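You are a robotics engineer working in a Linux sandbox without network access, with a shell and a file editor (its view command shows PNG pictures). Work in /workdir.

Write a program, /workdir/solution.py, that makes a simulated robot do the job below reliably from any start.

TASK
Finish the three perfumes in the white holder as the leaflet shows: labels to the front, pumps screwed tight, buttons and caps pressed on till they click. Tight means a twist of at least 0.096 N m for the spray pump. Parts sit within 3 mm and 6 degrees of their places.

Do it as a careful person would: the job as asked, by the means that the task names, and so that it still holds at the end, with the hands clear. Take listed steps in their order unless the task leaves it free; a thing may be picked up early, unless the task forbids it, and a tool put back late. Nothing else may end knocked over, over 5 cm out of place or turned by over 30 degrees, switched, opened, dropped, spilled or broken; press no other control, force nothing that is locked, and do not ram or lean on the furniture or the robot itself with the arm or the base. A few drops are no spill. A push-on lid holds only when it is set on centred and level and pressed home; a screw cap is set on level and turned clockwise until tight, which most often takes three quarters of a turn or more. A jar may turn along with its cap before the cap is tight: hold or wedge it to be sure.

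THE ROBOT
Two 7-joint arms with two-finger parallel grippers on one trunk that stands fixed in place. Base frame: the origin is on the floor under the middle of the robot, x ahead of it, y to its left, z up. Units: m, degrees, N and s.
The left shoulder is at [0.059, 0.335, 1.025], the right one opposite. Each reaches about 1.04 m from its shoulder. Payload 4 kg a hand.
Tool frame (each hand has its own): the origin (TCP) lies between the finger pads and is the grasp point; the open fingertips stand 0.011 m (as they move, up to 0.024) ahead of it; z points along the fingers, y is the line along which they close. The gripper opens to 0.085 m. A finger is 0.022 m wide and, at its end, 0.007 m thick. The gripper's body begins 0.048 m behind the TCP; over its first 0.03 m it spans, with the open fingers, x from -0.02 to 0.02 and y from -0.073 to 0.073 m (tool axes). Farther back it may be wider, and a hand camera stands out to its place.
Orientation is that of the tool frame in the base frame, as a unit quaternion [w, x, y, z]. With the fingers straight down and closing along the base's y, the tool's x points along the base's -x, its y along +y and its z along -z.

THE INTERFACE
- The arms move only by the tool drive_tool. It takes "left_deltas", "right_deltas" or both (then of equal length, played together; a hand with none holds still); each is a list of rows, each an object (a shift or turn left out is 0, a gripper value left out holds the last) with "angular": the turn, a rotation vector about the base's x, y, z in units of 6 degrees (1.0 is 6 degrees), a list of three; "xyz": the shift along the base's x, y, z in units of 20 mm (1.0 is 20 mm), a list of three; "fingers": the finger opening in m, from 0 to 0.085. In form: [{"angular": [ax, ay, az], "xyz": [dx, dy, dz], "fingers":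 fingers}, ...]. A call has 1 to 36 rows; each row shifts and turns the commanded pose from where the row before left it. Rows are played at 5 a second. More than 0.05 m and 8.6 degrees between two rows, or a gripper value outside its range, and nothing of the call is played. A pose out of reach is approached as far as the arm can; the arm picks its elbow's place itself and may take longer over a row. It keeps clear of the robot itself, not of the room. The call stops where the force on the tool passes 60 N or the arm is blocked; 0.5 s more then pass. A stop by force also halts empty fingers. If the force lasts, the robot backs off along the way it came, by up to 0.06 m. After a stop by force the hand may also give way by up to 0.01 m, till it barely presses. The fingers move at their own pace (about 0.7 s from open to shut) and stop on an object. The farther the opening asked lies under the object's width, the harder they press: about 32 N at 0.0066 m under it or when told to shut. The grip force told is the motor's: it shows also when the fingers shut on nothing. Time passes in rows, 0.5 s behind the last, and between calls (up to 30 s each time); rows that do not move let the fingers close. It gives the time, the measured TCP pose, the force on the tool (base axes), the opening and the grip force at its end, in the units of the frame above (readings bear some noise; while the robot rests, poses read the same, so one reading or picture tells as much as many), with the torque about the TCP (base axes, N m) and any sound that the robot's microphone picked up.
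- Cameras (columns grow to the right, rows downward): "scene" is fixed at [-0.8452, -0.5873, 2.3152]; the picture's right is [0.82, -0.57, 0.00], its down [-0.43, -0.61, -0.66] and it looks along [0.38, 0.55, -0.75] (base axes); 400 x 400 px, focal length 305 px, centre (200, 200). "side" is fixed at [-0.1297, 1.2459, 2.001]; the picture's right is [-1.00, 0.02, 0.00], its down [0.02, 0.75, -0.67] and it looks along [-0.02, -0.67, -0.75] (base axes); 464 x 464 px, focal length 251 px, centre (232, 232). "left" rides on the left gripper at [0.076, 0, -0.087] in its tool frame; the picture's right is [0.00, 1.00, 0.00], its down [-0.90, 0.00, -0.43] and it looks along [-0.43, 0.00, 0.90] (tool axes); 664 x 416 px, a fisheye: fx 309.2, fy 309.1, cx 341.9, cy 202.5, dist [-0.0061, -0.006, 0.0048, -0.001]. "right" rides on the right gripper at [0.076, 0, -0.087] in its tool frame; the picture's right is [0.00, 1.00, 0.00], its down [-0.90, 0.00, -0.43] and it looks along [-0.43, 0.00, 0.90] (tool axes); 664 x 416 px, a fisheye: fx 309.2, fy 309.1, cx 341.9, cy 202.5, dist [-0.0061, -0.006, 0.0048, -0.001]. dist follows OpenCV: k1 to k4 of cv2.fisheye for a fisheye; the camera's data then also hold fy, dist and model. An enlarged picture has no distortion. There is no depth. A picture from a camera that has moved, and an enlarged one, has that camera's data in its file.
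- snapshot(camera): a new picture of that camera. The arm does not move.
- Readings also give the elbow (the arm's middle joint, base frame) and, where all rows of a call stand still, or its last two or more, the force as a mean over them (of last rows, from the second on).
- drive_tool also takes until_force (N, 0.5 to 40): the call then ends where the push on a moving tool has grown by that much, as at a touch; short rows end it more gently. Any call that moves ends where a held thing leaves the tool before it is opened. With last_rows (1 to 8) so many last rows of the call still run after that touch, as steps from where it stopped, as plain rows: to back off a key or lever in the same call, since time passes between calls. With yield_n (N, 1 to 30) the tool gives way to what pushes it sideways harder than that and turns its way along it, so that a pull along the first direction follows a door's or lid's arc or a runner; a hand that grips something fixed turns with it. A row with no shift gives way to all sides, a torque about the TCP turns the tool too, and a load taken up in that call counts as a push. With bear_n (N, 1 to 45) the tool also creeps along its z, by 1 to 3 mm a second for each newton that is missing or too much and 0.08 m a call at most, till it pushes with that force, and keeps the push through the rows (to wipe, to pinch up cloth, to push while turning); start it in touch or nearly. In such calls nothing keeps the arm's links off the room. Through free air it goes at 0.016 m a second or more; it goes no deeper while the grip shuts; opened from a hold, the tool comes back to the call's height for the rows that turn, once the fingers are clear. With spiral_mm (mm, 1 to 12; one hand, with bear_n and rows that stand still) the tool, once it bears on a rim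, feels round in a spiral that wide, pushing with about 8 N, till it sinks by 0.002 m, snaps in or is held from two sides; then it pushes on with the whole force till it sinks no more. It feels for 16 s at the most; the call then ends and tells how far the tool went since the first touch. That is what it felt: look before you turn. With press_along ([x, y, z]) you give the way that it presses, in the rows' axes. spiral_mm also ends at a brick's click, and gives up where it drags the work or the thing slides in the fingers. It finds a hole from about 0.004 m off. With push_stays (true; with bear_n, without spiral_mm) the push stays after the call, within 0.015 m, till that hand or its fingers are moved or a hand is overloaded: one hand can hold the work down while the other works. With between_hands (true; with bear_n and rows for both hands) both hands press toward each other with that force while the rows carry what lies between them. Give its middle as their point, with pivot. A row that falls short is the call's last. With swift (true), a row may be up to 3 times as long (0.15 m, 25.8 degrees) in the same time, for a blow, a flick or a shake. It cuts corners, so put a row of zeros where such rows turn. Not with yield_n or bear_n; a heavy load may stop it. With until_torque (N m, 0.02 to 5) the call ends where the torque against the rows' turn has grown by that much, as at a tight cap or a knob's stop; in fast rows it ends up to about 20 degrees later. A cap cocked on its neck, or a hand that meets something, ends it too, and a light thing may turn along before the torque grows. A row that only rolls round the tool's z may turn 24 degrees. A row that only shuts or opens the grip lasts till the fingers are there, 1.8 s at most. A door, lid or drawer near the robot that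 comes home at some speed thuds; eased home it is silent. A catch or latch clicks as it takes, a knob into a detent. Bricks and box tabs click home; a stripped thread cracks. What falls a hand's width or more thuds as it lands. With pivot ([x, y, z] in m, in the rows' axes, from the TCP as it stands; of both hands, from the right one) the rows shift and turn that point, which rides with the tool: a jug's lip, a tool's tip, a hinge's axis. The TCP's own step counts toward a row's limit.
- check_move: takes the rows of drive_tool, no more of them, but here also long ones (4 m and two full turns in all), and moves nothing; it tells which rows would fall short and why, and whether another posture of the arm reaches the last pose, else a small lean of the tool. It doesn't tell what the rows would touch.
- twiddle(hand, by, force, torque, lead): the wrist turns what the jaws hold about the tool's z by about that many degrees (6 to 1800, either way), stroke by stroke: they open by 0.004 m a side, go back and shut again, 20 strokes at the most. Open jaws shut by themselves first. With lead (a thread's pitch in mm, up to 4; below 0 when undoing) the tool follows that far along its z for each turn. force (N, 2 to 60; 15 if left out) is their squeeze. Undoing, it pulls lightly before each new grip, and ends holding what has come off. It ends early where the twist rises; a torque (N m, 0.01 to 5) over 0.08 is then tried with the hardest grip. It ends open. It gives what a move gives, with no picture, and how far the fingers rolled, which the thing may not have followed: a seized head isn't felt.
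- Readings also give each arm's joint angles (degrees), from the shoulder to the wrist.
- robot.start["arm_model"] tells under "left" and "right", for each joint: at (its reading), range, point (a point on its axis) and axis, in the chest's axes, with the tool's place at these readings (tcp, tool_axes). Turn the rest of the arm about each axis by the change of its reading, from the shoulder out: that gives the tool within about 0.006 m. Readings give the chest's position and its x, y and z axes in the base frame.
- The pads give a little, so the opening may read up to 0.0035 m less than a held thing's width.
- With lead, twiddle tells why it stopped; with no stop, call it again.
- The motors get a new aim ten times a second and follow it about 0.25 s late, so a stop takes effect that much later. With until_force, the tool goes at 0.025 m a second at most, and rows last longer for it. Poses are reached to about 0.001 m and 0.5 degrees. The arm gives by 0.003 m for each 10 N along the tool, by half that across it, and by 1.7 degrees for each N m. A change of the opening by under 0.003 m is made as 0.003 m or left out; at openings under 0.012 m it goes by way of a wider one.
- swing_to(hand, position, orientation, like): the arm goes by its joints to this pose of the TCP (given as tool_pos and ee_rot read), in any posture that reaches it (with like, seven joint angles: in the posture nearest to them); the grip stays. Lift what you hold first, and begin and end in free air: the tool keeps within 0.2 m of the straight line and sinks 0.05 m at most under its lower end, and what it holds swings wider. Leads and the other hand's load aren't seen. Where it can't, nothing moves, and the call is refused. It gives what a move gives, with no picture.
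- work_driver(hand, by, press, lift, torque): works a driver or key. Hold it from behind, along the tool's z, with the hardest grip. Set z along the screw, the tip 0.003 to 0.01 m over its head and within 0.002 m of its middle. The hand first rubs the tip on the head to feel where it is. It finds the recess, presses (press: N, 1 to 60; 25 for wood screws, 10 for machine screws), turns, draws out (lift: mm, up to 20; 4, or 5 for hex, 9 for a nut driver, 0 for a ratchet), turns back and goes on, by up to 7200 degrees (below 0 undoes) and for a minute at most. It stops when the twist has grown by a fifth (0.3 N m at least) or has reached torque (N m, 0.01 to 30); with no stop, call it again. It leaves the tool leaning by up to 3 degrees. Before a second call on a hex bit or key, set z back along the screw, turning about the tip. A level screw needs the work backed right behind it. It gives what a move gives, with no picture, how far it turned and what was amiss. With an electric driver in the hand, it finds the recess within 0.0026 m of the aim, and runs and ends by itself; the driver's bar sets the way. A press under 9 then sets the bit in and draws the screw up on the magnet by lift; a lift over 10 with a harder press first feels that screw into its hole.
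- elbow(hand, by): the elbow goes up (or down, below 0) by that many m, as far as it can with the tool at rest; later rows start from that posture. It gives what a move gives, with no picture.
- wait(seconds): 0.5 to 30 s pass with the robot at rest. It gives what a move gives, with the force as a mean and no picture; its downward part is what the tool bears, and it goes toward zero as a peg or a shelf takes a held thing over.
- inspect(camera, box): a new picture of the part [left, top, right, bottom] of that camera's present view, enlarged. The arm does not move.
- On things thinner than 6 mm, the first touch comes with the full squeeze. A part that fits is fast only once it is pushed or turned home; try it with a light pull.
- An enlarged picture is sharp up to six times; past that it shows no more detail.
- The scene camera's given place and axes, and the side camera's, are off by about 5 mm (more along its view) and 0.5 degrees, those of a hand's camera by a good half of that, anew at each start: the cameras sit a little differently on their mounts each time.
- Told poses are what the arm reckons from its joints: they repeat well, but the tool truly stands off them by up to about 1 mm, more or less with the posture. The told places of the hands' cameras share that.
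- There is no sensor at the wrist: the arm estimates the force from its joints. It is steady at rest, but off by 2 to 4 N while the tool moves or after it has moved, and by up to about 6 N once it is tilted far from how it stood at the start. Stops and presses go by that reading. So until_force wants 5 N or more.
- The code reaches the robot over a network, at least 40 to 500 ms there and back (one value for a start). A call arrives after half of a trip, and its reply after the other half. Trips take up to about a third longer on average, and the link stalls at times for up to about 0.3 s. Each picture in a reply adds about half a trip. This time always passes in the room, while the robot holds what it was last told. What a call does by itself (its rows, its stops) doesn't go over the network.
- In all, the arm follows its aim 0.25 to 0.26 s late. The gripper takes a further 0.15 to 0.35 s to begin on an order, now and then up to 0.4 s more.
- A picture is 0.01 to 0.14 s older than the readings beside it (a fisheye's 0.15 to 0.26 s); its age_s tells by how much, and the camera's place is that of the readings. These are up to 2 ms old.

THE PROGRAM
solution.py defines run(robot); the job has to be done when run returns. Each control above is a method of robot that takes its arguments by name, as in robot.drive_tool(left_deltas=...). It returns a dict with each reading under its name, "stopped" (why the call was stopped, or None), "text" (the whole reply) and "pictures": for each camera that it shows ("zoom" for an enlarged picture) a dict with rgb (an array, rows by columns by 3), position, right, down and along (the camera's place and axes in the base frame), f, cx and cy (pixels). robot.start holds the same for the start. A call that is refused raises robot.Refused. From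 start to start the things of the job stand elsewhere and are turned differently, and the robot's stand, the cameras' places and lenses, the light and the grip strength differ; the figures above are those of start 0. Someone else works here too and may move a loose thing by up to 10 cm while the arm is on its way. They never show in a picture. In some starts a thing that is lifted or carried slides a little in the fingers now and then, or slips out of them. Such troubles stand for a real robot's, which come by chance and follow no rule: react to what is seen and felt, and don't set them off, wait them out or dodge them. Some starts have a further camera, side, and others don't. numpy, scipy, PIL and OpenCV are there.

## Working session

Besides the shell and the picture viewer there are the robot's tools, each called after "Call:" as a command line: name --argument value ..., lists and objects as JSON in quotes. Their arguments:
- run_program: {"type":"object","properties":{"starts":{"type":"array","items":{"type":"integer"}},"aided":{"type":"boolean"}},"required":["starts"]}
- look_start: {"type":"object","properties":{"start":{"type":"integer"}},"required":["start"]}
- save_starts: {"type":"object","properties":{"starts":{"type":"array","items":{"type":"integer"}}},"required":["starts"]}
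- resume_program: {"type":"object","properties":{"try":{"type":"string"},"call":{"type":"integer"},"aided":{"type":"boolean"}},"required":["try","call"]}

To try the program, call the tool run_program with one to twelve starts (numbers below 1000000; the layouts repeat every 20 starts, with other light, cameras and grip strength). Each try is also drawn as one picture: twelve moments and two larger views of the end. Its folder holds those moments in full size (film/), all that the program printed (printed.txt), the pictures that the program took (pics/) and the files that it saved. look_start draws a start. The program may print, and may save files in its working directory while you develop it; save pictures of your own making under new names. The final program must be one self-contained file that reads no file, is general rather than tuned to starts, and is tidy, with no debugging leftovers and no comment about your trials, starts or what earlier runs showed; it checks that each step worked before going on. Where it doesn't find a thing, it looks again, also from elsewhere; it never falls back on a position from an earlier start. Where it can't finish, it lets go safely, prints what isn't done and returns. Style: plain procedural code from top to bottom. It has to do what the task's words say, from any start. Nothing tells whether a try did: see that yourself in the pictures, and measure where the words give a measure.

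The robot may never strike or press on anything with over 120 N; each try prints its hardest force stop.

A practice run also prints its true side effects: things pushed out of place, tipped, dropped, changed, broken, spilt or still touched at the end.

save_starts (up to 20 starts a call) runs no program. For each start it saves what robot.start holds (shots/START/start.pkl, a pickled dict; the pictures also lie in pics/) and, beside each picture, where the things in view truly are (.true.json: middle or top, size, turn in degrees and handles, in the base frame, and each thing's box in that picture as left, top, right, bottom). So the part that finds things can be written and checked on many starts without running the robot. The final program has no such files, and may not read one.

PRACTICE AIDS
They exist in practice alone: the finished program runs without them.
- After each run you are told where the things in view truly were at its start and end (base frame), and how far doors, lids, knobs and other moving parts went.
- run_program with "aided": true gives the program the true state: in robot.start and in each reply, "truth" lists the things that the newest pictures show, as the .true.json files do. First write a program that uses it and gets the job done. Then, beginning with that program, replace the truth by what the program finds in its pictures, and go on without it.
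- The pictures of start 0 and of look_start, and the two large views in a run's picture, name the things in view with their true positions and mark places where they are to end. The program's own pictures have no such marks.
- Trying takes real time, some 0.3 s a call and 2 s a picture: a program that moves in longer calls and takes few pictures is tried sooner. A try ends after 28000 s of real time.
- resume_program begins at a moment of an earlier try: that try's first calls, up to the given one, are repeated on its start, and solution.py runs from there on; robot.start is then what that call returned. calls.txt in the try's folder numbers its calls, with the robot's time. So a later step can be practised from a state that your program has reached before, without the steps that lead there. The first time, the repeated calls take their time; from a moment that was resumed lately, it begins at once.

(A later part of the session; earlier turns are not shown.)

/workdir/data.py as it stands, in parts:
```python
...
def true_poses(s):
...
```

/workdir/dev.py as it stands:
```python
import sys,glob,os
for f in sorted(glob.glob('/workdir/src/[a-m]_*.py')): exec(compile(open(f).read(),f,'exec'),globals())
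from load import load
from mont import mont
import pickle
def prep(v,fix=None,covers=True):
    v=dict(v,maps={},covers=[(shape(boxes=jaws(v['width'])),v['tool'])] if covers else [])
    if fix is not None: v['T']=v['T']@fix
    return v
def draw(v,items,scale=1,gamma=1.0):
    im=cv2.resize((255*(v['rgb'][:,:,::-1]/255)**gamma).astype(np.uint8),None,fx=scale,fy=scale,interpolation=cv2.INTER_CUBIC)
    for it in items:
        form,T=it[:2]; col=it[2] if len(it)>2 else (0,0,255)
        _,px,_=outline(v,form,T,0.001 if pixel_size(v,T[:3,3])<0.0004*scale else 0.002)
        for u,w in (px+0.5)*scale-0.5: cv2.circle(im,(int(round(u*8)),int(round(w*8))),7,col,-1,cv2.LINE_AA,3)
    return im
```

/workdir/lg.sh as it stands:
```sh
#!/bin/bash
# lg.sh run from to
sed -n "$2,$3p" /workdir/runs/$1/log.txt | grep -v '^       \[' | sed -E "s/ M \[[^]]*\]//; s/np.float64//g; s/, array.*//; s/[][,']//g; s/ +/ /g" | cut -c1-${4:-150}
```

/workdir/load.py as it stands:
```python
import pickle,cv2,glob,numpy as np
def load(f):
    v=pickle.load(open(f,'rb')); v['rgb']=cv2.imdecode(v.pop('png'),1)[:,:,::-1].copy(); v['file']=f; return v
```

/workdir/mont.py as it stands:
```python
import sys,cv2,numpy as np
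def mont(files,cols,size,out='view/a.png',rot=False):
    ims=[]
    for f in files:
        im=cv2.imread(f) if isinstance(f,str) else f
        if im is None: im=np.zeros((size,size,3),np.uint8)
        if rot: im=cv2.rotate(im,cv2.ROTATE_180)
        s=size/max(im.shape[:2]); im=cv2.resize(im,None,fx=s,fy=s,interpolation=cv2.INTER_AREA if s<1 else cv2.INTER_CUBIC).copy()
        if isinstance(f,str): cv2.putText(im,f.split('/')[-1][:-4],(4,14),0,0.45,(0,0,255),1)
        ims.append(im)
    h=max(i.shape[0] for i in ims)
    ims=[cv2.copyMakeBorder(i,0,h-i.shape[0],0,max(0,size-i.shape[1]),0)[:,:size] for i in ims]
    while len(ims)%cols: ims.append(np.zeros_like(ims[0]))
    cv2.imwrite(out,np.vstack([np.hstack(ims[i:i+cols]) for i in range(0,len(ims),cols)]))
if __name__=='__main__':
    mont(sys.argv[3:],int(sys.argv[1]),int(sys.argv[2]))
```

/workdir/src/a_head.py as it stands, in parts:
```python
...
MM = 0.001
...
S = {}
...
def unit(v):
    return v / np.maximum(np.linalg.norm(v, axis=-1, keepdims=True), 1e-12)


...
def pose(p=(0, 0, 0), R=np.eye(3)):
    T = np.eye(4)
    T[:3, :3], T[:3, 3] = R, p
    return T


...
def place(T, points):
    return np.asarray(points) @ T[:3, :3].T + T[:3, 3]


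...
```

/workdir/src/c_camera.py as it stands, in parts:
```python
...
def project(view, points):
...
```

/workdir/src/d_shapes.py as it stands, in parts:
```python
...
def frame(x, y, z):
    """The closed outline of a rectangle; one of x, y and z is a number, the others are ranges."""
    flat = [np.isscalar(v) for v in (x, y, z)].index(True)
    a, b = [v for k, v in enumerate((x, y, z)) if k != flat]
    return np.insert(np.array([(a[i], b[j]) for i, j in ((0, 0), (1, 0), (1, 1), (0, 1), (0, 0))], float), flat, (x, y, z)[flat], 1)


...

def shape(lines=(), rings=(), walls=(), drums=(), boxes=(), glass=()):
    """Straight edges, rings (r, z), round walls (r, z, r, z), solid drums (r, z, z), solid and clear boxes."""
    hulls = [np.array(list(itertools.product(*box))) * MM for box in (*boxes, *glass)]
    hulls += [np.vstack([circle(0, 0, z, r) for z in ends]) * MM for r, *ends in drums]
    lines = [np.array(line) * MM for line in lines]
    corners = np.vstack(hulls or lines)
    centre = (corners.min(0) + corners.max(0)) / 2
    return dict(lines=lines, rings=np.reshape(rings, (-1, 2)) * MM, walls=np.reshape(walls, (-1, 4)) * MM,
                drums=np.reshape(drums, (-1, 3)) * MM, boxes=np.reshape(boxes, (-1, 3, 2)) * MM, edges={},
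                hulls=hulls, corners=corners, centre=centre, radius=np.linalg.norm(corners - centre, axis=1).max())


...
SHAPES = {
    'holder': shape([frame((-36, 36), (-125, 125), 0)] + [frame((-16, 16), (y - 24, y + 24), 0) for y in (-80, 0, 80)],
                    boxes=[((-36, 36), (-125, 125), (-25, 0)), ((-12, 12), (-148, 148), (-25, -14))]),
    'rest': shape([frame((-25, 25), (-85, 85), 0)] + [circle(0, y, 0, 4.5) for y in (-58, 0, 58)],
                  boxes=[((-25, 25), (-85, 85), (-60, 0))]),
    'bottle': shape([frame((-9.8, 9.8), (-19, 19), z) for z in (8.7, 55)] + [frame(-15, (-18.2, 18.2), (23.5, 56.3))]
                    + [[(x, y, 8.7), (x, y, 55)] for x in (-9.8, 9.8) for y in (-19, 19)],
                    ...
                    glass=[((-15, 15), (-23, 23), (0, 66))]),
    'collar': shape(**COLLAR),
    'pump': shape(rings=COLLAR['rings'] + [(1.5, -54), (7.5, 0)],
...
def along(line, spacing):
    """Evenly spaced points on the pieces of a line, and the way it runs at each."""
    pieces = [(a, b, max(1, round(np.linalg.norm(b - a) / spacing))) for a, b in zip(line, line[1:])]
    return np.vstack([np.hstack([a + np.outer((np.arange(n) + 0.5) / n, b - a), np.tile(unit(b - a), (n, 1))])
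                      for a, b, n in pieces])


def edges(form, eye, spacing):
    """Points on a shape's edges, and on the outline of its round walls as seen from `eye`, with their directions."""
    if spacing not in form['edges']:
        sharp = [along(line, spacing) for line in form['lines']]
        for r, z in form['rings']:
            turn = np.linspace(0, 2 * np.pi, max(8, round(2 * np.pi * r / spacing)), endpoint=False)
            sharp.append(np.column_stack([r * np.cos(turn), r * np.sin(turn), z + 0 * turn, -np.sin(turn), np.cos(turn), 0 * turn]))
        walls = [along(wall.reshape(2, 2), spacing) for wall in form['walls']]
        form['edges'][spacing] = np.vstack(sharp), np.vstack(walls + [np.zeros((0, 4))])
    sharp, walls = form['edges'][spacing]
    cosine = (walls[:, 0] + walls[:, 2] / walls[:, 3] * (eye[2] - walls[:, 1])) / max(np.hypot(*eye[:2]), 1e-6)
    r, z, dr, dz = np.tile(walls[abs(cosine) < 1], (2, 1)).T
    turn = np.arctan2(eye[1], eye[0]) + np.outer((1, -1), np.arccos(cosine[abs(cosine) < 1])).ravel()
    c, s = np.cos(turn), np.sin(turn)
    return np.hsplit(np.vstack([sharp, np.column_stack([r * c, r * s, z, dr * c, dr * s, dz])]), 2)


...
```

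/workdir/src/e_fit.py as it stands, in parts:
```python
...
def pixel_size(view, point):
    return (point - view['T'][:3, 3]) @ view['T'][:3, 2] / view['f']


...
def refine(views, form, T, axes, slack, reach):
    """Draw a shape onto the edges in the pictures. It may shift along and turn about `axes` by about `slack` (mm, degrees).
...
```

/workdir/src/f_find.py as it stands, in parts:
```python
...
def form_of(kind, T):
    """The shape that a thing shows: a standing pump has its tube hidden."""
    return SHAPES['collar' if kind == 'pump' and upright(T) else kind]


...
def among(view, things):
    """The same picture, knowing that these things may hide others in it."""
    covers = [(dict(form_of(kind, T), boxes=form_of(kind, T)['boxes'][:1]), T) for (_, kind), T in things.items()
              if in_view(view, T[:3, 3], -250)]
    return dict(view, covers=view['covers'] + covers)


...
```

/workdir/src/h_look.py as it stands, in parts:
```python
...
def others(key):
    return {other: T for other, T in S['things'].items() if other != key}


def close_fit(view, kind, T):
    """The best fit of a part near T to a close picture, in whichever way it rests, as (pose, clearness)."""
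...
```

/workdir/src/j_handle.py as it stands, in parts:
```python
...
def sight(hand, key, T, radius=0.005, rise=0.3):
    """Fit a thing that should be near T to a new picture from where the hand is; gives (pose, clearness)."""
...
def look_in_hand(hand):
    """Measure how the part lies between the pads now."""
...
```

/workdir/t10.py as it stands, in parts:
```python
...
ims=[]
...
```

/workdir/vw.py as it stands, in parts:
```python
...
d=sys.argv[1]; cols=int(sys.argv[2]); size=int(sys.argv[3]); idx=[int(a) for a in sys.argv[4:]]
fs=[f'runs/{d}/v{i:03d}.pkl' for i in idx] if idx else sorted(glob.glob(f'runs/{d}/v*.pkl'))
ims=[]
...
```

View /workdir/view/a.png

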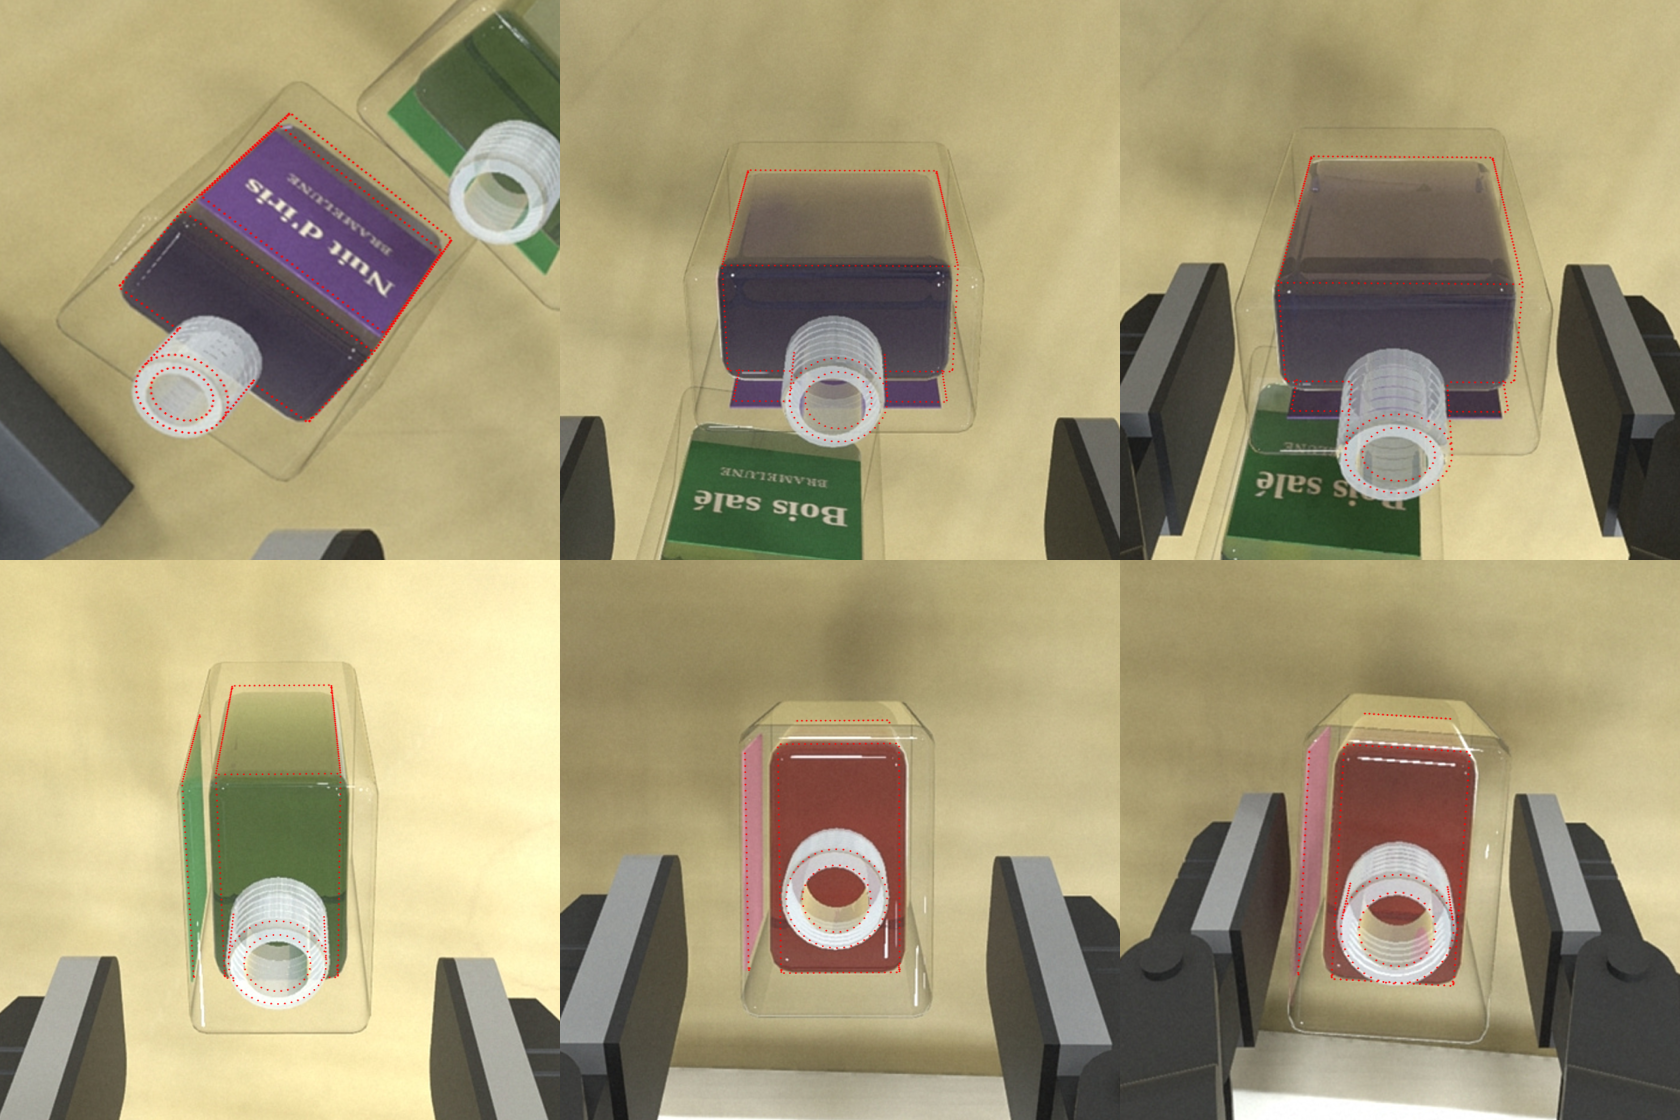

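```bash
cd /workdir && cat t12.py; python - <<'EOF'
import re
p='src/d_shapes.py'; s=open(p).read()
s=s.replace('''def shape(lines=(), rings=(), walls=(), drums=(), boxes=(), glass=()):
    """Straight edges, rings (r, z), round walls (r, z, r, z), solid drums (r, z, z), solid and clear boxes."""
''','''def rounded(box, r):
    """The edges of a box that are rounded with radius r: each as its axis, and its offset toward both faces."""
    inner = np.array(box) + [r, -r]
    corners = list(itertools.product((0, 1), repeat=3))
    return [(inner[range(3), a], inner[range(3), b], r * (np.add(a, b) - 1))
            for a, b in itertools.combinations(corners, 2) if abs(np.subtract(a, b)).sum() == 1]


def shape(lines=(), bevels=(), rings=(), walls=(), drums=(), boxes=(), glass=()):
    """Sharp and rounded edges, rings (r, z), round walls (r, z, r, z), solid drums (r, z, z), solid and clear boxes."""
''')
s=s.replace('''    return dict(lines=lines, rings=np.reshape(rings, (-1, 2)) * MM, walls=np.reshape(walls, (-1, 4)) * MM,
                drums=np.reshape(drums, (-1, 3)) * MM, boxes=np.reshape(boxes, (-1, 3, 2)) * MM, edges={},
''','''    return dict(lines=lines, bevels=np.reshape(bevels, (-1, 3, 3)) * MM, rings=np.reshape(rings, (-1, 2)) * MM,
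                walls=np.reshape(walls, (-1, 4)) * MM, drums=np.reshape(drums, (-1, 3)) * MM,
                boxes=np.reshape(boxes, (-1, 3, 2)) * MM, edges={},
''')
s=s.replace('''        form['edges'][spacing] = np.vstack(sharp), np.vstack(walls + [np.zeros((0, 4))])
    sharp, walls = form['edges'][spacing]
''','''        bevels = [np.r_[point, bevel[2]] for bevel in form['bevels'] for point in along(bevel[:2], spacing)]
        form['edges'][spacing] = np.vstack(sharp), np.vstack(walls + [np.zeros((0, 4))]), np.reshape(bevels, (-1, 9))
    sharp, walls, bevels = form['edges'][spacing]
    points, ways, outward = np.hsplit(bevels, 3)
    across = unit(np.cross(ways, eye - points))
    against_air = abs((across * np.sign(outward)).sum(1)) > abs(across).max(1)
    soft = np.hstack([points + outward * np.where(against_air[:, None], abs(across), 0.5 ** 0.5), ways])
''')
s=s.replace("np.vstack([sharp, np.column_stack([r * c","np.vstack([sharp, soft, np.column_stack([r * c")
open(p,'w').write(s)
EOF
ls runs | tail -12; python - <<'EOF'
import glob,pickle
n=0
for f in sorted(glob.glob('/workdir/runs/02[123]*/v*.pkl')):
    v=pickle.load(open(f,'rb')); t=v['tag']
    if 'bottle' in str(t): n+=1; print(f[14:-4],str(t[0])[:6],end='; ')
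print(n)
EOF
```

```text
from data import *
import glob,time
data=[]
for d in sorted(glob.glob('runs/02[12]_start*')):
    s=int(d.split('start')[1]); tp=true_poses(s)
    for f in sorted(glob.glob(d+'/v*.pkl')):
        v=load(f); key=v['tag']
        if key[1]!='bottle': continue
        S.update(v['world']); v=prep(v)
        U=min([U for k,Ts in tp if k=='bottle' for U in Ts],key=lambda U:np.linalg.norm((U-S['things'][key])[:2,3]))
        data.append((v,U))
def model(p):
    a,b,top,bot,lw,l0,l1,r,ri,nz,n0,lx=p
    return shape([frame((-a,a),(-b,b),top), frame((-a,a),(-b,b),bot), frame(-lx,(-lw,lw),(l0,l1))]+[[(x,y,bot),(x,y,top)] for x in(-a,a) for y in (-b,b)],
      rings=[(r,nz),(ri,nz)],walls=[(r,n0,r,nz)],drums=[(r,66,nz)],boxes=[((-a,a),(-b,b),(bot,top)),((-lx,-lx+0.4),(-lw,lw),(l0,l1))],glass=[((-15,15),(-23,23),(0,66))])
def score(p,show=False):
    form=model(p); out=[];ims=[]
    for v,U in data:
        T,c,e=refine([v],form,U,pose(U[:3,3]),(1,1,0.3,0,0,2),0.0012); out.append([c,e*1000,*((T-U)[:2,3]*1000)])
        if show: im=draw(v,[(form,T)]); h=im.shape[0]; ims.append(im[h//4:h-h//5,h//4:h-h//5])
    if show: mont(ims[:10],5,330); print(np.round(np.std(out,0),2))
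    return np.mean(out,0)
p=np.array([10,19,54.5,8.5,18,23,56.3,6.85,4.75,80,67,15.]); best=score(p); print(best)
for st in (0.5,0.25):
    for k in (2,0,1,3,4,5,6,7,8,9,11):
        for sg in (-1,1):
            while True:
                q=p.copy(); q[k]+=sg*st*(0.4 if k in(7,8) else 1); sc=score(q)
                if sc[1]>best[1]: p,best=q,sc
                else: break
    print(p,best,flush=True)
score(p,True)
020_start11
020_start12
020_start14
020_start15
021_start11
022_start12
022_start14
022_start15
022_start17
022_start18
022_start19
023_start0
021_start11/v009 purple; 021_start11/v012 pink; 021_start11/v018 green; 022_start12/v009 purple; 022_start12/v010 pink; 022_start12/v013 green; 022_start14/v009 green; 022_start14/v010 purple; 022_start14/v011 pink; 022_start15/v009 purple; 022_start15/v010 pink; 022_start15/v018 green; 022_start17/v009 purple; 022_start17/v010 green; 022_start17/v011 pink; 022_start18/v009 purple; 022_start18/v010 green; 022_start18/v014 pink; 022_start19/v009 purple; 022_start19/v010 pink; 022_start19/v011 green; 023_start0/v009 purple; 023_start0/v010 sight; 023_start0/v011 sight; 023_start0/v018 purple; 023_start0/v019 purple; 023_start0/v020 purple; 023_start0/v021 purple; 023_start0/v022 purple; 023_start0/v023 purple; 023_start0/v024 purple; 023_start0/v025 purple; 023_start0/v026 green; 023_start0/v027 sight; 023_start0/v028 green; 023_start0/v029 sight; 023_start0/v030 green; 023_start0/v031 sight; 023_start0/v032 sight; 023_start0/v033 green; 023_start0/v034 sight; 023_start0/v035 sight; 023_start0/v036 green; 023_start0/v037 sight; 023_start0/v038 green; 023_start0/v039 sight; 023_start0/v040 green; 023_start0/v041 sight; 023_start0/v042 green; 023_start0/v043 sight; 023_start0/v044 sight; 023_start0/v045 pink; 023_start0/v046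 sight; 023_start0/v047 sight; 023_start0/v048 held; 023_start0/v050 held; 023_start0/v052 held; 023_start0/v054 held; 023_start0/v056 held; 023_start0/v058 held; 023_start0/v060 held; 023_start0/v062 held; 023_start0/v063 pink; 023_start0/v064 sight; 023_start0/v065 sight; 023_start0/v066 pink; 023_start0/v067 sight; 023_start0/v068 sight; 023_start0/v069 pink; 023_start0/v070 sight; 023_start0/v071 sight; 023_start0/v072 sight; 023_start0/v073 pink; 023_start0/v074 sight; 023_start0/v075 sight; 023_start0/v076 held; 023_start0/v078 held; 023_start0/v080 held; 023_start0/v082 held; 023_start0/v084 held; 023_start0/v086 held; 023_start0/v088 held; 023_start0/v090 held; 023_start0/v092 held; 023_start0/v094 held; 023_start0/v095 pink; 023_start0/v096 sight; 023_start0/v097 sight; 023_start0/v098 held; 023_start0/v100 sight; 023_start0/v105 sight; 023_start0/v113 sight; 92
```

```bash
cd /workdir && cat > t12.py <<'EOF'
from data import *
import glob,time
data=[]
for d in sorted(glob.glob('runs/02[123]_start*')):
    s=int(d.split('start')[1]); tp=true_poses(s)
    for f in sorted(glob.glob(d+'/v*.pkl')):
        if '023' in d and int(f[-7:-4]) not in (9,10,11,26,27,29,31,32,34,35,45,46,47): continue
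        v=load(f); key=v['tag']
        if key[0]=='sight': key=key[1]
        if key[1]!='bottle': continue
        S.update(v['world']); v=prep(v)
        U=min([U for k,Ts in tp if k=='bottle' for U in Ts],key=lambda U:np.linalg.norm((U-S['things'][key])[:2,3]))
        data.append((v,U))
print(len(data))
names='a b top bot lw l0 l1 r ri nz n0 lx rr rt nb'.split()
def model(p):
    a,b,top,bot,lw,l0,l1,r,ri,nz,n0,lx,rr,rt,nb=p
    return shape([frame(-lx,(-lw,lw),(l0,l1))],rounded(((-a,a),(-b,b),(bot,top)),rr),
      rings=[(r,nz),(ri,nz),(rt,nb)],walls=[(rt,nb,rt,n0)],drums=[(r,66,nz),(rt,nb,n0)],boxes=[((-a+rr*.3,a-rr*.3),(-b+rr*.3,b-rr*.3),(bot+rr*.3,top-rr*.3)),((-lx,-lx+0.4),(-lw,lw),(l0,l1))],glass=[((-15,15),(-23,23),(0,66))])
def score(p,show=False):
    form=model(p); out=[];ims=[]
    for v,U in data:
        T,c,e=refine([v],form,U,pose(U[:3,3]),(1,1,0.3,0,0,2),0.0012); out.append([c,e*1000,*((T-U)[:2,3]*1000)])
        if show:
            im=draw(v,[(form,T)],2); c=project(v,place(T,form['centre']))*2; h=int(0.045/pixel_size(v,place(T,form['centre']))*2)
            ims.append(im[max(0,int(c[1])-h):int(c[1])+h,max(0,int(c[0])-h):int(c[0])+h])
    if show: mont([ims[i] for i in (0,4,21,22,23,25,-2,-1)],4,430); print(np.round(np.std(out,0),2)); print(np.round(np.array(out)[:,0],2))
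    return np.mean(out,0)
p=np.array([11,19,56,8,18,23,56.3,6.7,4.75,80,78,15.1,2.5,7.3,67]); best=score(p); print(best)
for st in (0.5,0.25):
    for k in (2,0,1,12,3,4,5,6,7,8,13,14,9,11):
        for sg in (-1,1):
            while True:
                q=p.copy(); q[k]+=sg*st*(0.4 if k in(7,8,13) else 1); sc=score(q)
                if sc[1]>best[1]: p,best=q,sc
                else: break
    print(dict(zip(names,p.round(2).tolist())),best,flush=True)
score(p,True)
EOF
time python t12.py
```

```text
34
[ 6.09094345e-01  1.29045810e+02 -3.35535300e-01  8.26680686e-02]
{'a': 11.0, 'b': 19.0, 'top': 56.5, 'bot': 8.0, 'lw': 18.0, 'l0': 23.5, 'l1': 56.3, 'r': 6.9, 'ri': 4.75, 'nz': 80.0, 'n0': 78.0, 'lx': 15.1, 'rr': 3.0, 'rt': 7.7, 'nb': 66.0} [ 6.91630372e-01  1.60488472e+02 -4.28013052e-01  6.17443493e-02]
{'a': 11.0, 'b': 19.0, 'top': 56.25, 'bot': 8.0, 'lw': 18.0, 'l0': 23.25, 'l1': 56.3, 'r': 6.9, 'ri': 4.75, 'nz': 80.0, 'n0': 78.0, 'lx': 15.1, 'rr': 3.25, 'rt': 7.6, 'nb': 66.0} [ 6.95868399e-01  1.62747488e+02 -4.09173687e-01  5.01512674e-02]
[ 0.07 39.42  0.55  0.72]
[0.76 0.7  0.65 0.7  0.75 0.73 0.77 0.64 0.74 0.7  0.71 0.62 0.66 0.78
 0.73 0.39 0.63 0.75 0.75 0.7  0.79 0.76 0.66 0.69 0.73 0.67 0.68 0.7
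 0.62 0.68 0.63 0.72 0.74 0.71]
real	0m54.859s
user	0m53.271s
sys	0m1.542s
```

View /workdir/view/a.png

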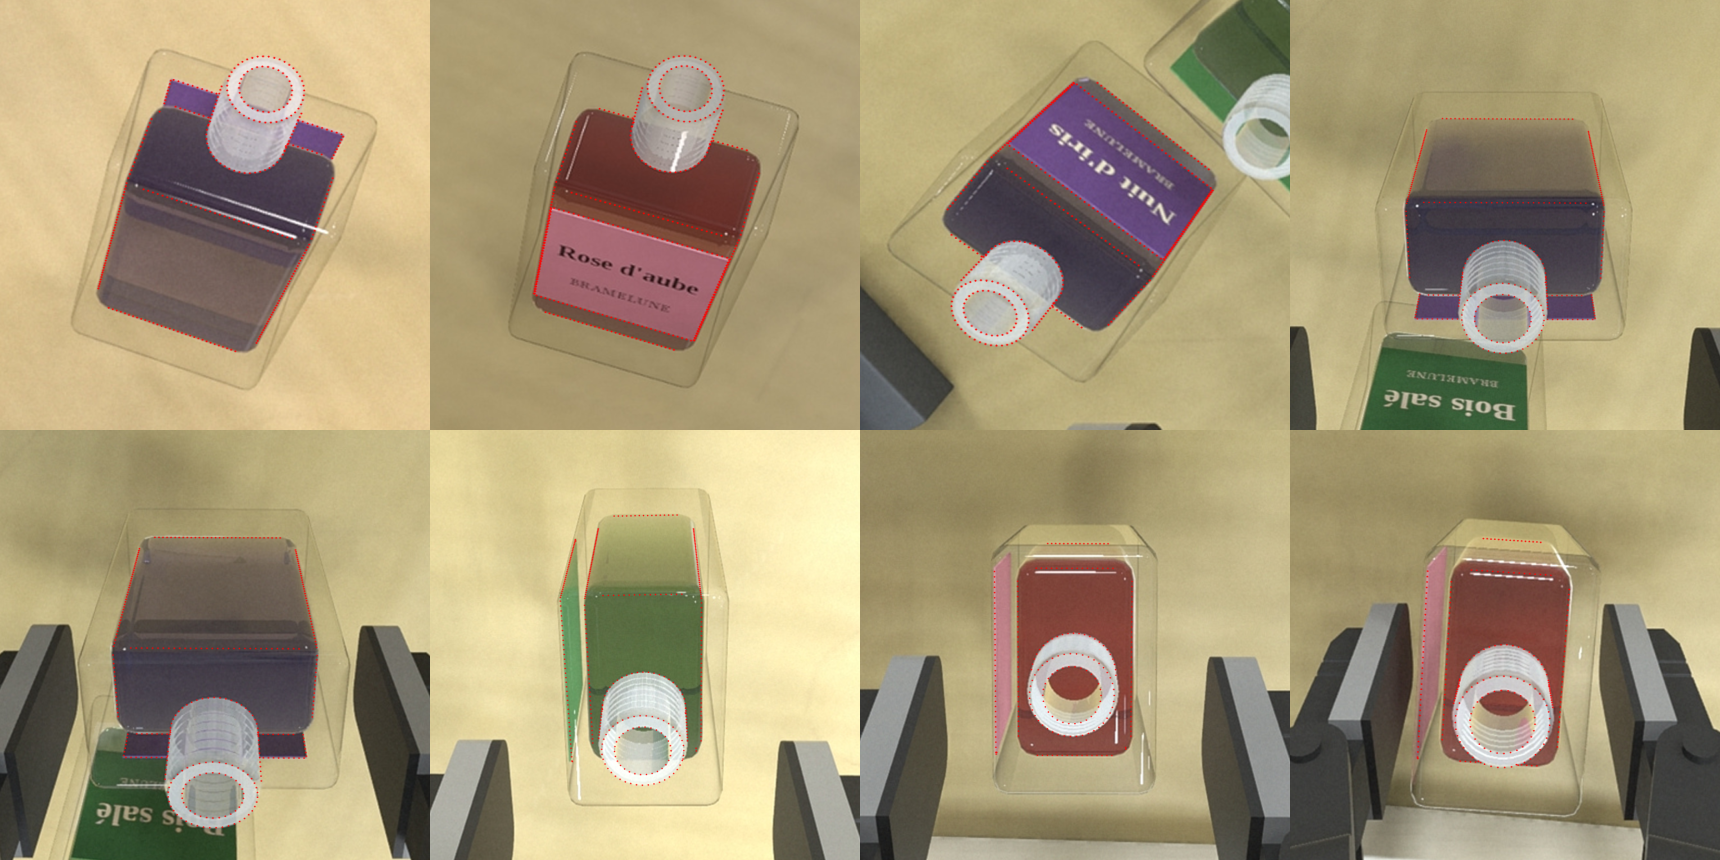

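```bash
cd /workdir && python - <<'EOF'
p='src/d_shapes.py'; s=open(p).read()
a=s.index("    'bottle': shape("); b=s.index("    'collar':")
s=s[:a]+"""    'bottle': shape([frame(-15.1, (-18, 18), (23.3, 56.3))], rounded(((-11, 11), (-19, 19), (8, 56.2)), 3),
                    rings=[(6.9, 80), (4.75, 80), (7.6, 66)], walls=[(7.6, 66, 7.6, 78)], drums=[(6.9, 66, 80), (7.6, 66, 78)],
                    boxes=[((-10.1, 10.1), (-18.1, 18.1), (9, 55.3)), ((-15.1, -14.7), (-18, 18), (23.3, 56.3))],
                    glass=[((-15, 15), (-23, 23), (0, 66))]),
"""+s[b:]
open(p,'w').write(s)
EOF
cat >> dev.py <<'EOF'
def log(*a): print(*[np.round(x, 4).tolist() if isinstance(x, np.ndarray) else (round(x, 4) if isinstance(x, float) else x) for x in a])
def crop(v,items,size,scale=2):
    form,T=items[0][:2]; im=draw(v,items,scale); p=place(T,form['centre']); c=project(v,p)*scale; h=int(size/2/pixel_size(v,p)*scale)
    im=im[max(0,int(c[1])-h):int(c[1])+h,max(0,int(c[0])-h):int(c[0])+h].copy()
    cv2.putText(im,v.get('file','')[-7:-4],(5,24),0,0.8,(0,0,255),2); return im
def replay(f):
    """make zoom/tool give the saved view"""
    global zoom,tool
    v=prep(load(f)); S.update(v['world'])
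    zoom=lambda *a: v
    tool=lambda hand: v['tool']
    return v
EOF
cat > rp.py <<'EOF'
# replay sight / held fits of a run and draw them: rp.py RUN cols size idx...
from dev import *
import dev
d=sys.argv[1]; ims=[]
for i in map(int,sys.argv[4:]):
    v=replay(f'runs/{d}/v{i:03d}.pkl'); t=v['tag']; print(i,end=' ')
    if t[0]=='held':
        try: dev.look_in_hand(v['hand'])
        except Trouble as e: print(e)
        k=t[1][1]; ims.append(crop(v,[(SHAPES[k],v['tool']@S['held'][1])],0.03+2*SHAPES[k]['radius']))
    elif t[0]=='sight':
        T,c=dev.sight(v['hand'],t[1],t[2],*t[3:]); k=t[1][1]; w=among(v,others(t[1]))
        if S['held']: w['covers'].append((SHAPES[S['held'][0][1]],v['tool']@S['held'][1]))
        ims.append(crop(w,[(form_of(k,T),T)],0.03+2*form_of(k,T)['radius']))
    else:
        T0=S['things'].get(t,pose(v['centre'])); w=among(v,others(t)); T,c=close_fit(w,t[1],T0); log(t,T[:3,3],T[:3,2],c)
        ims.append(crop(w,[(form_of(t[1],T),T)],0.03+2*SHAPES[t[1]]['radius']))
mont(ims,int(sys.argv[2]),int(sys.argv[3]))
EOF
python rp.py 023_start0 4 430 10 11 27 46 47 48 49 50 52 19 76 98; cat t10.py
```

```text
10 sight ('purple', 'bottle') [0.6105, 0.5986, 0.74] [-0.0, -2.8, -0.0] 0.6606
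11 sight ('purple', 'bottle') [0.6106, 0.5983, 0.74] [0.1, -0.2, 0.2] 0.6864
27 sight ('green', 'bottle') [0.612, 0.5369, 0.7401] [-1.2, -0.8, 0.1] 0.673
46 sight ('pink', 'bottle') [0.7796, 0.2093, 0.74] [0.5, 1.0, 0.0] 0.7149
47 sight ('pink', 'bottle') [0.7796, 0.2091, 0.7401] [-0.0, -0.1, 0.1] 0.7141
48 in hand ('pink', 'bottle') [-0.2, -0.7, -0.3] [-0.7, -0.5, 0.2] [(np.float64(0.54), 60), (np.float64(0.44), 35)]
49 sight ('white', 'holder') [0.6842, 0.2299, 0.7648] [0.6, -0.1, -0.2] 0.3419
50 in hand ('pink', 'bottle') [-2.8, -0.1, 3.4] [-0.0, -4.3, -0.1] [(np.float64(0.48), 45), (np.float64(0.5), 51)]
52 in hand ('pink', 'bottle') [0.5, -0.1, 5.5] [0.2, 0.3, -0.2] [(np.float64(0.5), 51), (np.float64(0.56), 66)]
19 ('purple', 'bottle') [0.6407, 0.642, 0.763] [0.6128, 0.7902, 0.0] 0.6472
76 in hand ('pink', 'bottle') [-0.1, -0.5, -1.9] [-0.5, 0.9, -0.9] [(np.float64(0.67), 131), (np.float64(0.67), 129)]
98 in hand ('pink', 'bottle') [0.1, -0.1, -1.2] [-0.1, -0.3, -0.1] [(np.float64(0.68), 135), (np.float64(0.68), 135)]
from data import *
import glob,time
kinds=sys.argv[1].split(',')
ims=[]
for d in sorted(glob.glob('runs/02[12]_start*')):
    s=int(d.split('start')[1]); tp=true_poses(s)
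    for f in sorted(glob.glob(d+'/v*.pkl')):
        v=load(f); key=v['tag']
        if key[1] not in kinds: continue
        kind=key[1]; S.update(v['world']); v=among(prep(v),{k:T for k,T in S['things'].items() if k!=key})
        t=time.time(); fits=close_fits(v,kind,S['things'][key],0.008); t=time.time()-t
        T,clear,ev=fits[0]
        Us=[U for k,Ts in tp if k.replace('collar','pump')==kind for U in Ts]
        U=min(Us,key=lambda U:np.linalg.norm(middle(kind,U)-middle(kind,T))+0.01*np.linalg.norm(U[:3,2]-T[:3,2]))
        ax=0 if kind=='bottle' else 2
        e=eye_in(v,T)-form_of(kind,T)['centre']
        print(s,f[-7:-4],key[0],'err',np.round(1000*(middle(kind,T)-middle(kind,U)),1)[:2],'%4.0f'%np.degrees(np.arccos(np.clip(T[:3,ax]@U[:3,ax],-1,1))),'clear %.2f'%clear,'ev',[round(1000*x[2]) for x in fits[:3]],
          ('facing %.2f hollow %.2f'%(unit(e)[2],hollow(v,kind,T)) if kind in('cap','button') else ''),{c[:2]:round(float(x),2) for c,x in shares([v],kind,T).items() if x>0.02},'%.1fs'%t)
        im=draw(v,[(form_of(kind,T),T)]); h=im.shape[0]; ims.append(im[h//5:h-h//5,h//5:h-h//5])
mont(ims,8,200)
```

View /workdir/view/a.png

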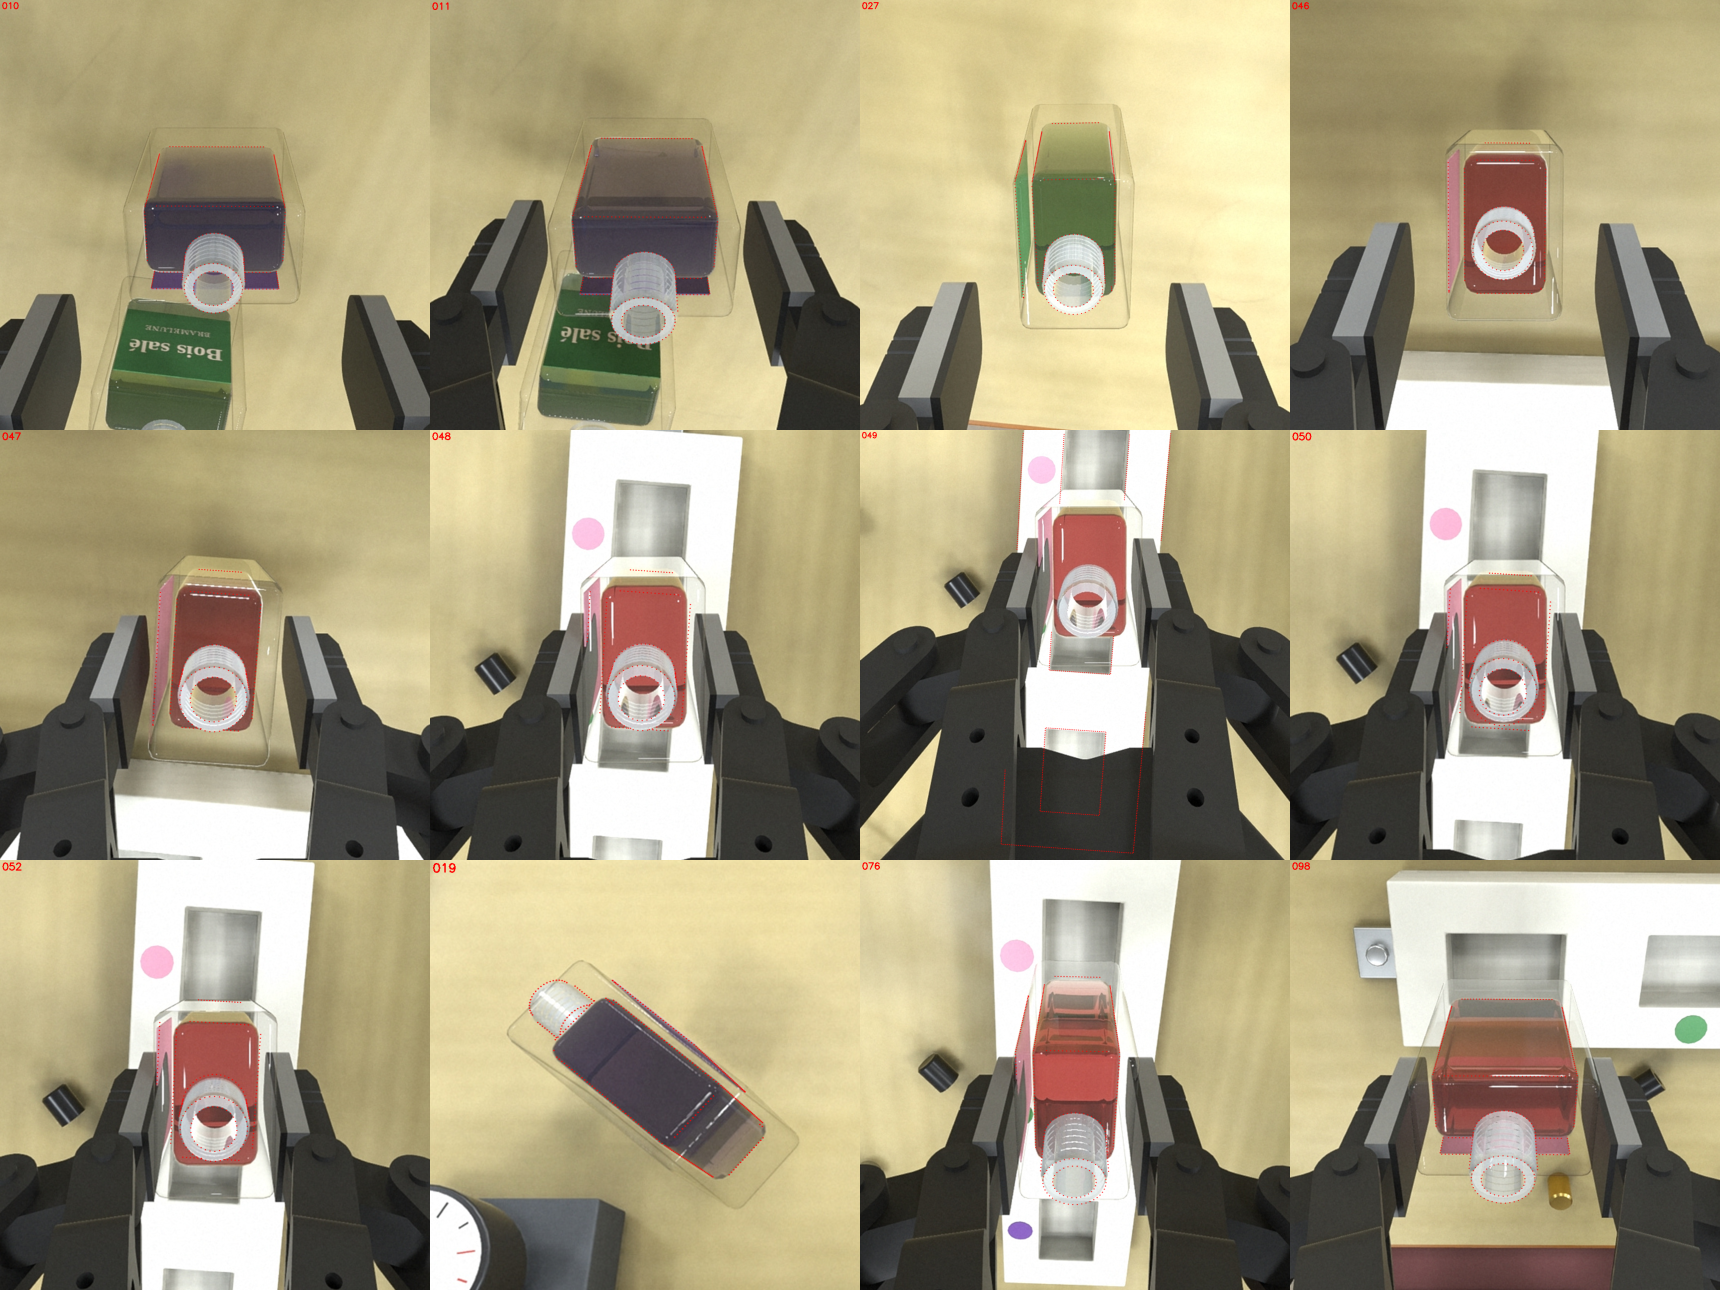

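```bash
cd /workdir && grep -n "CHECKPOINT\|TROUBLE" runs/023_start0/log.txt | tail -18 | cut -c1-110; a=$(grep -n "CHECKPOINT.*pump" runs/023_start0/log.txt | head -1 | cut -d: -f1); ./lg.sh 023_start0 $a $((a+62)) 200
```

```text
315:TROUBLE ('green', 'bottle') it is no longer there
317:CHECKPOINT 17 ('pink', 'bottle') 305.5 cpu 42
500:TROUBLE ('pink', 'bottle') it has slid too far in the fingers
515:CHECKPOINT 18 ('pink', 'bottle') 456.3 cpu 48
541:TROUBLE ('pink', 'bottle') it is no longer there
543:CHECKPOINT 19 ('pink', 'bottle') 478.5 cpu 50
569:TROUBLE ('pink', 'bottle') it is no longer there
571:CHECKPOINT 20 ('pink', 'bottle') 497.9 cpu 52
604:TROUBLE ('pink', 'bottle') it is no longer there
606:CHECKPOINT 21 ('pink', 'bottle') 520.0 cpu 54
838:TROUBLE ('pink', 'bottle') it has slid too far in the fingers
857:CHECKPOINT 22 ('pink', 'bottle') 712.3 cpu 62
921:CHECKPOINT 23 ('pink', 'pump') 754.7 cpu 65
1028:TROUBLE ('pink', 'pump') it does not sit in its place
1030:CHECKPOINT 24 ('pink', 'pump') 880.5 cpu 71
1087:TROUBLE ('pink', 'pump') its place does not show
1090:CHECKPOINT 25 ('pink', 'pump') 912.3 cpu 77
1221:TROUBLE ('pink', 'pump') it is nowhere to be seen
CHECKPOINT 23 (pink pump) 754.7 cpu 65
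 check 3 left hand would fall short: row 2 3 (row 2: joint 7 at its end (1 is at the shoulder); short by 0.098 m and 8.0 degrees; another posture of the arm r
 check 5 left hand would fall short: row 4 5 (row 4: joint 7 at its end (1 is at the shoulder); short by 0.094 m and 13.0 degrees; another posture of the arm 
 check 3 left hand would fall short: row 2 3 (row 2: the arm would meet the robots body; short by 0.012 m and 1.0 degrees; another posture of the arm reaches
 check 5 left hand would fall short: row 4 5 (row 4: the arm would meet the robots body; short by 0.023 m and 3.0 degrees; another posture of the arm reaches
 check 10 left hand would fall short: row 2 3 4 5 6 9 10 (row 2: joint 7 at its end (1 is at the shoulder); short by 0.024 m and 15.0 degrees; another pos
 check 12 left hand would fall short: row 3 4 5 6 7 11 12 (row 3: joint 6 7 at its end (1 is at the shoulder); short by 0.001 m and 24.0 degrees; another
 check 3 left hand would fall short: row 2 3 (row 2: joint 6 7 at its end (1 is at the shoulder); short by 0.243 m and 22.0 degrees; another posture of the a
 check 5 left hand would fall short: row 3 4 5 (row 3: joint 6 7 at its end (1 is at the shoulder); short by 0.001 m and 13.0 degrees; another posture of th
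 check 10 left hand would fall short: row 9 10 (row 9: the arm would meet the robots body; short by 0.018 m and 11.0 degrees; another posture of the arm reach
 check 12 left hand would fall short: row 11 12 (row 11: the arm would meet the robots body; short by 0.055 m and 8.0 degrees; another posture of the arm reac
 l 758.3 0.6854 0.3088 0.9504 0.3 -0.6 0.5 err 1.4 -0.4 0.4 F -0.4 -1.9 -1.2 w 0.0572 
 l 763.0 0.3825 -0.142 0.9491 -60.0 40.0 0.2 err 1.2 -0.3 -0.9 F -1.0 -0.3 -0.9 w 0.0572 
 l 763.9 0.3833 -0.1422 0.9124 -60.0 40.0 -0.1 err 2.0 -0.5 -0.8 F -1.5 0.1 -0.3 w 0.0572 
 l 765.3 0.383 -0.1423 0.9129 -60.0 40.0 -0.0 err 1.7 -0.6 -0.3 F -1.5 -0.1 -0.4 w 0.0572 
 zoom 101 left (pink pump)
examine (pink pump) 0.5394 -0.1545 0.8 0.0 0.0 1.0 0.6693 {pink: (0.31454260025688596) green: (0.05580134151562723) purple: (0.0)}
plan (pink pump) 0.7353 left True 0.0222 0.033 -49.0 20.0 0.0 0.0 20.0 -0.0 -3.0 0.0 29.0 True
 l 770.0 0.3833 -0.1423 0.95 -60.2 40.0 0.0 err 2.0 -0.6 0.0 F -1.7 -1.9 -2.1 w 0.0572 
 l 771.7 0.5404 -0.1529 0.9492 -48.8 19.8 -0.1 err 2.7 -0.3 -0.8 F -1.6 -0.1 -0.1 w 0.0332 
 l 772.9 0.5391 -0.1527 0.8785 -49.0 20.1 -0.2 err 1.4 -0.1 -1.0 F 1.2 -0.1 0.6 w 0.0332 
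 l 774.2 0.5392 -0.1529 0.8789 -49.0 20.1 -0.2 err 1.5 -0.3 -0.6 F 1.1 -0.1 0.6 w 0.0332 
 zoom 102 left (sight (pink pump)
sight (pink pump) 0.5389 -0.1541 0.7999 -0.5 0.5 -0.1 0.7354
 l 776.9 0.5377 -0.1524 0.8407 -49.0 20.0 0.4 err 2.0 -0.6 -1.2 F -1.6 -2.4 1.3 w 0.0332 
 l 778.0 0.5371 -0.1522 0.8347 -48.8 20.1 -0.1 err 1.9 -0.7 0.1 F -0.2 -0.9 0.2 w 0.0332 
 l 778.8 0.5374 -0.1515 0.8286 -48.8 20.0 -0.1 err 2.1 -0.1 -0.7 F 0.0 -0.6 -1.0 w 0.0332 
 l 780.2 0.5372 -0.1518 0.8291 -49.0 20.1 -0.1 err 1.9 -0.4 -0.2 F 0.0 -0.5 -1.4 w 0.0332 
 zoom 103 left (sight (pink pump)
sight (pink pump) 0.5389 -0.1541 0.7999 0.0 0.0 -0.1 0.7504
 l 782.1 0.5372 -0.1518 0.8292 -49.0 20.1 -0.1 err 1.9 -0.4 -0.1 F -0.2 -0.9 -1.1 w 0.0216 
 l 784.0 0.5369 -0.1517 0.932 -49.0 20.1 -0.1 err 1.6 -0.3 -0.0 F -2.3 -0.5 -1.4 w 0.0216 
 l 788.7 0.671 0.3106 0.9312 0.2 20.0 -0.0 err 1.7 0.9 -0.8 F -0.7 -0.8 0.1 w 0.0216 
 l 789.6 0.6708 0.31 0.9249 0.1 20.0 -0.0 err 1.5 0.3 -0.9 F 0.9 -1.1 1.0 w 0.0216 
 l 791.0 0.6706 0.3102 0.9253 0.1 20.0 -0.0 err 1.3 0.5 -0.5 F 1.0 -1.2 0.9 w 0.0216 
 zoom 104 left (held (pink pump)
 -7.39581061e-03
 -1.51104522e-05
 2.85076234e-02
 1.00000000e+00))
in hand (pink pump) -2.3 -0.1 -2.5 0.0 1.6 -0.0 ((0.32) 8) ((0.65) 90)
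 zoom 105 left (sight (pink bottle)
sight (pink bottle) 0.6834 0.3099 0.7479 -0.2 0.2 -0.2 0.4986
 l 793.0 0.6827 0.3101 0.9182 0.2 18.6 -0.3 err 1.7 0.8 -0.4 F -2.4 -0.9 -0.9 w 0.0216 
 l 793.9 0.6825 0.3098 0.9135 0.1 18.6 -0.2 err 1.8 0.8 -1.0 F -0.2 -2.0 1.1 w 0.0216 
 l 794.7 0.6829 0.3094 0.911 0.1 18.2 -0.0 err 2.4 0.3 -0.6 F -0.8 -1.3 2.0 w 0.0216 
 miss 0.6 -0.4 68.9
 l 796.5 0.6812 0.3105 0.8999 0.2 18.6 -0.3 err 1.3 1.0 -0.8 F 0.3 -0.7 1.7 w 0.0216 
 l 798.8 0.6821 0.3096 0.8598 0.1 18.2 -0.1 err 1.0 0.8 -1.2 F 0.0 -1.5 1.5 w 0.0216 
 l 800.4 0.6826 0.309 0.8521 0.1 18.6 0.3 err 1.3 -0.1 -0.2 F -0.3 -2.5 2.0 w 0.0216 
 l 802.2 0.683 0.3095 0.847 0.1 18.6 -0.2 err 1.9 -0.4 3.2 F -0.8 -2.8 7.9 w 0.0216 
```

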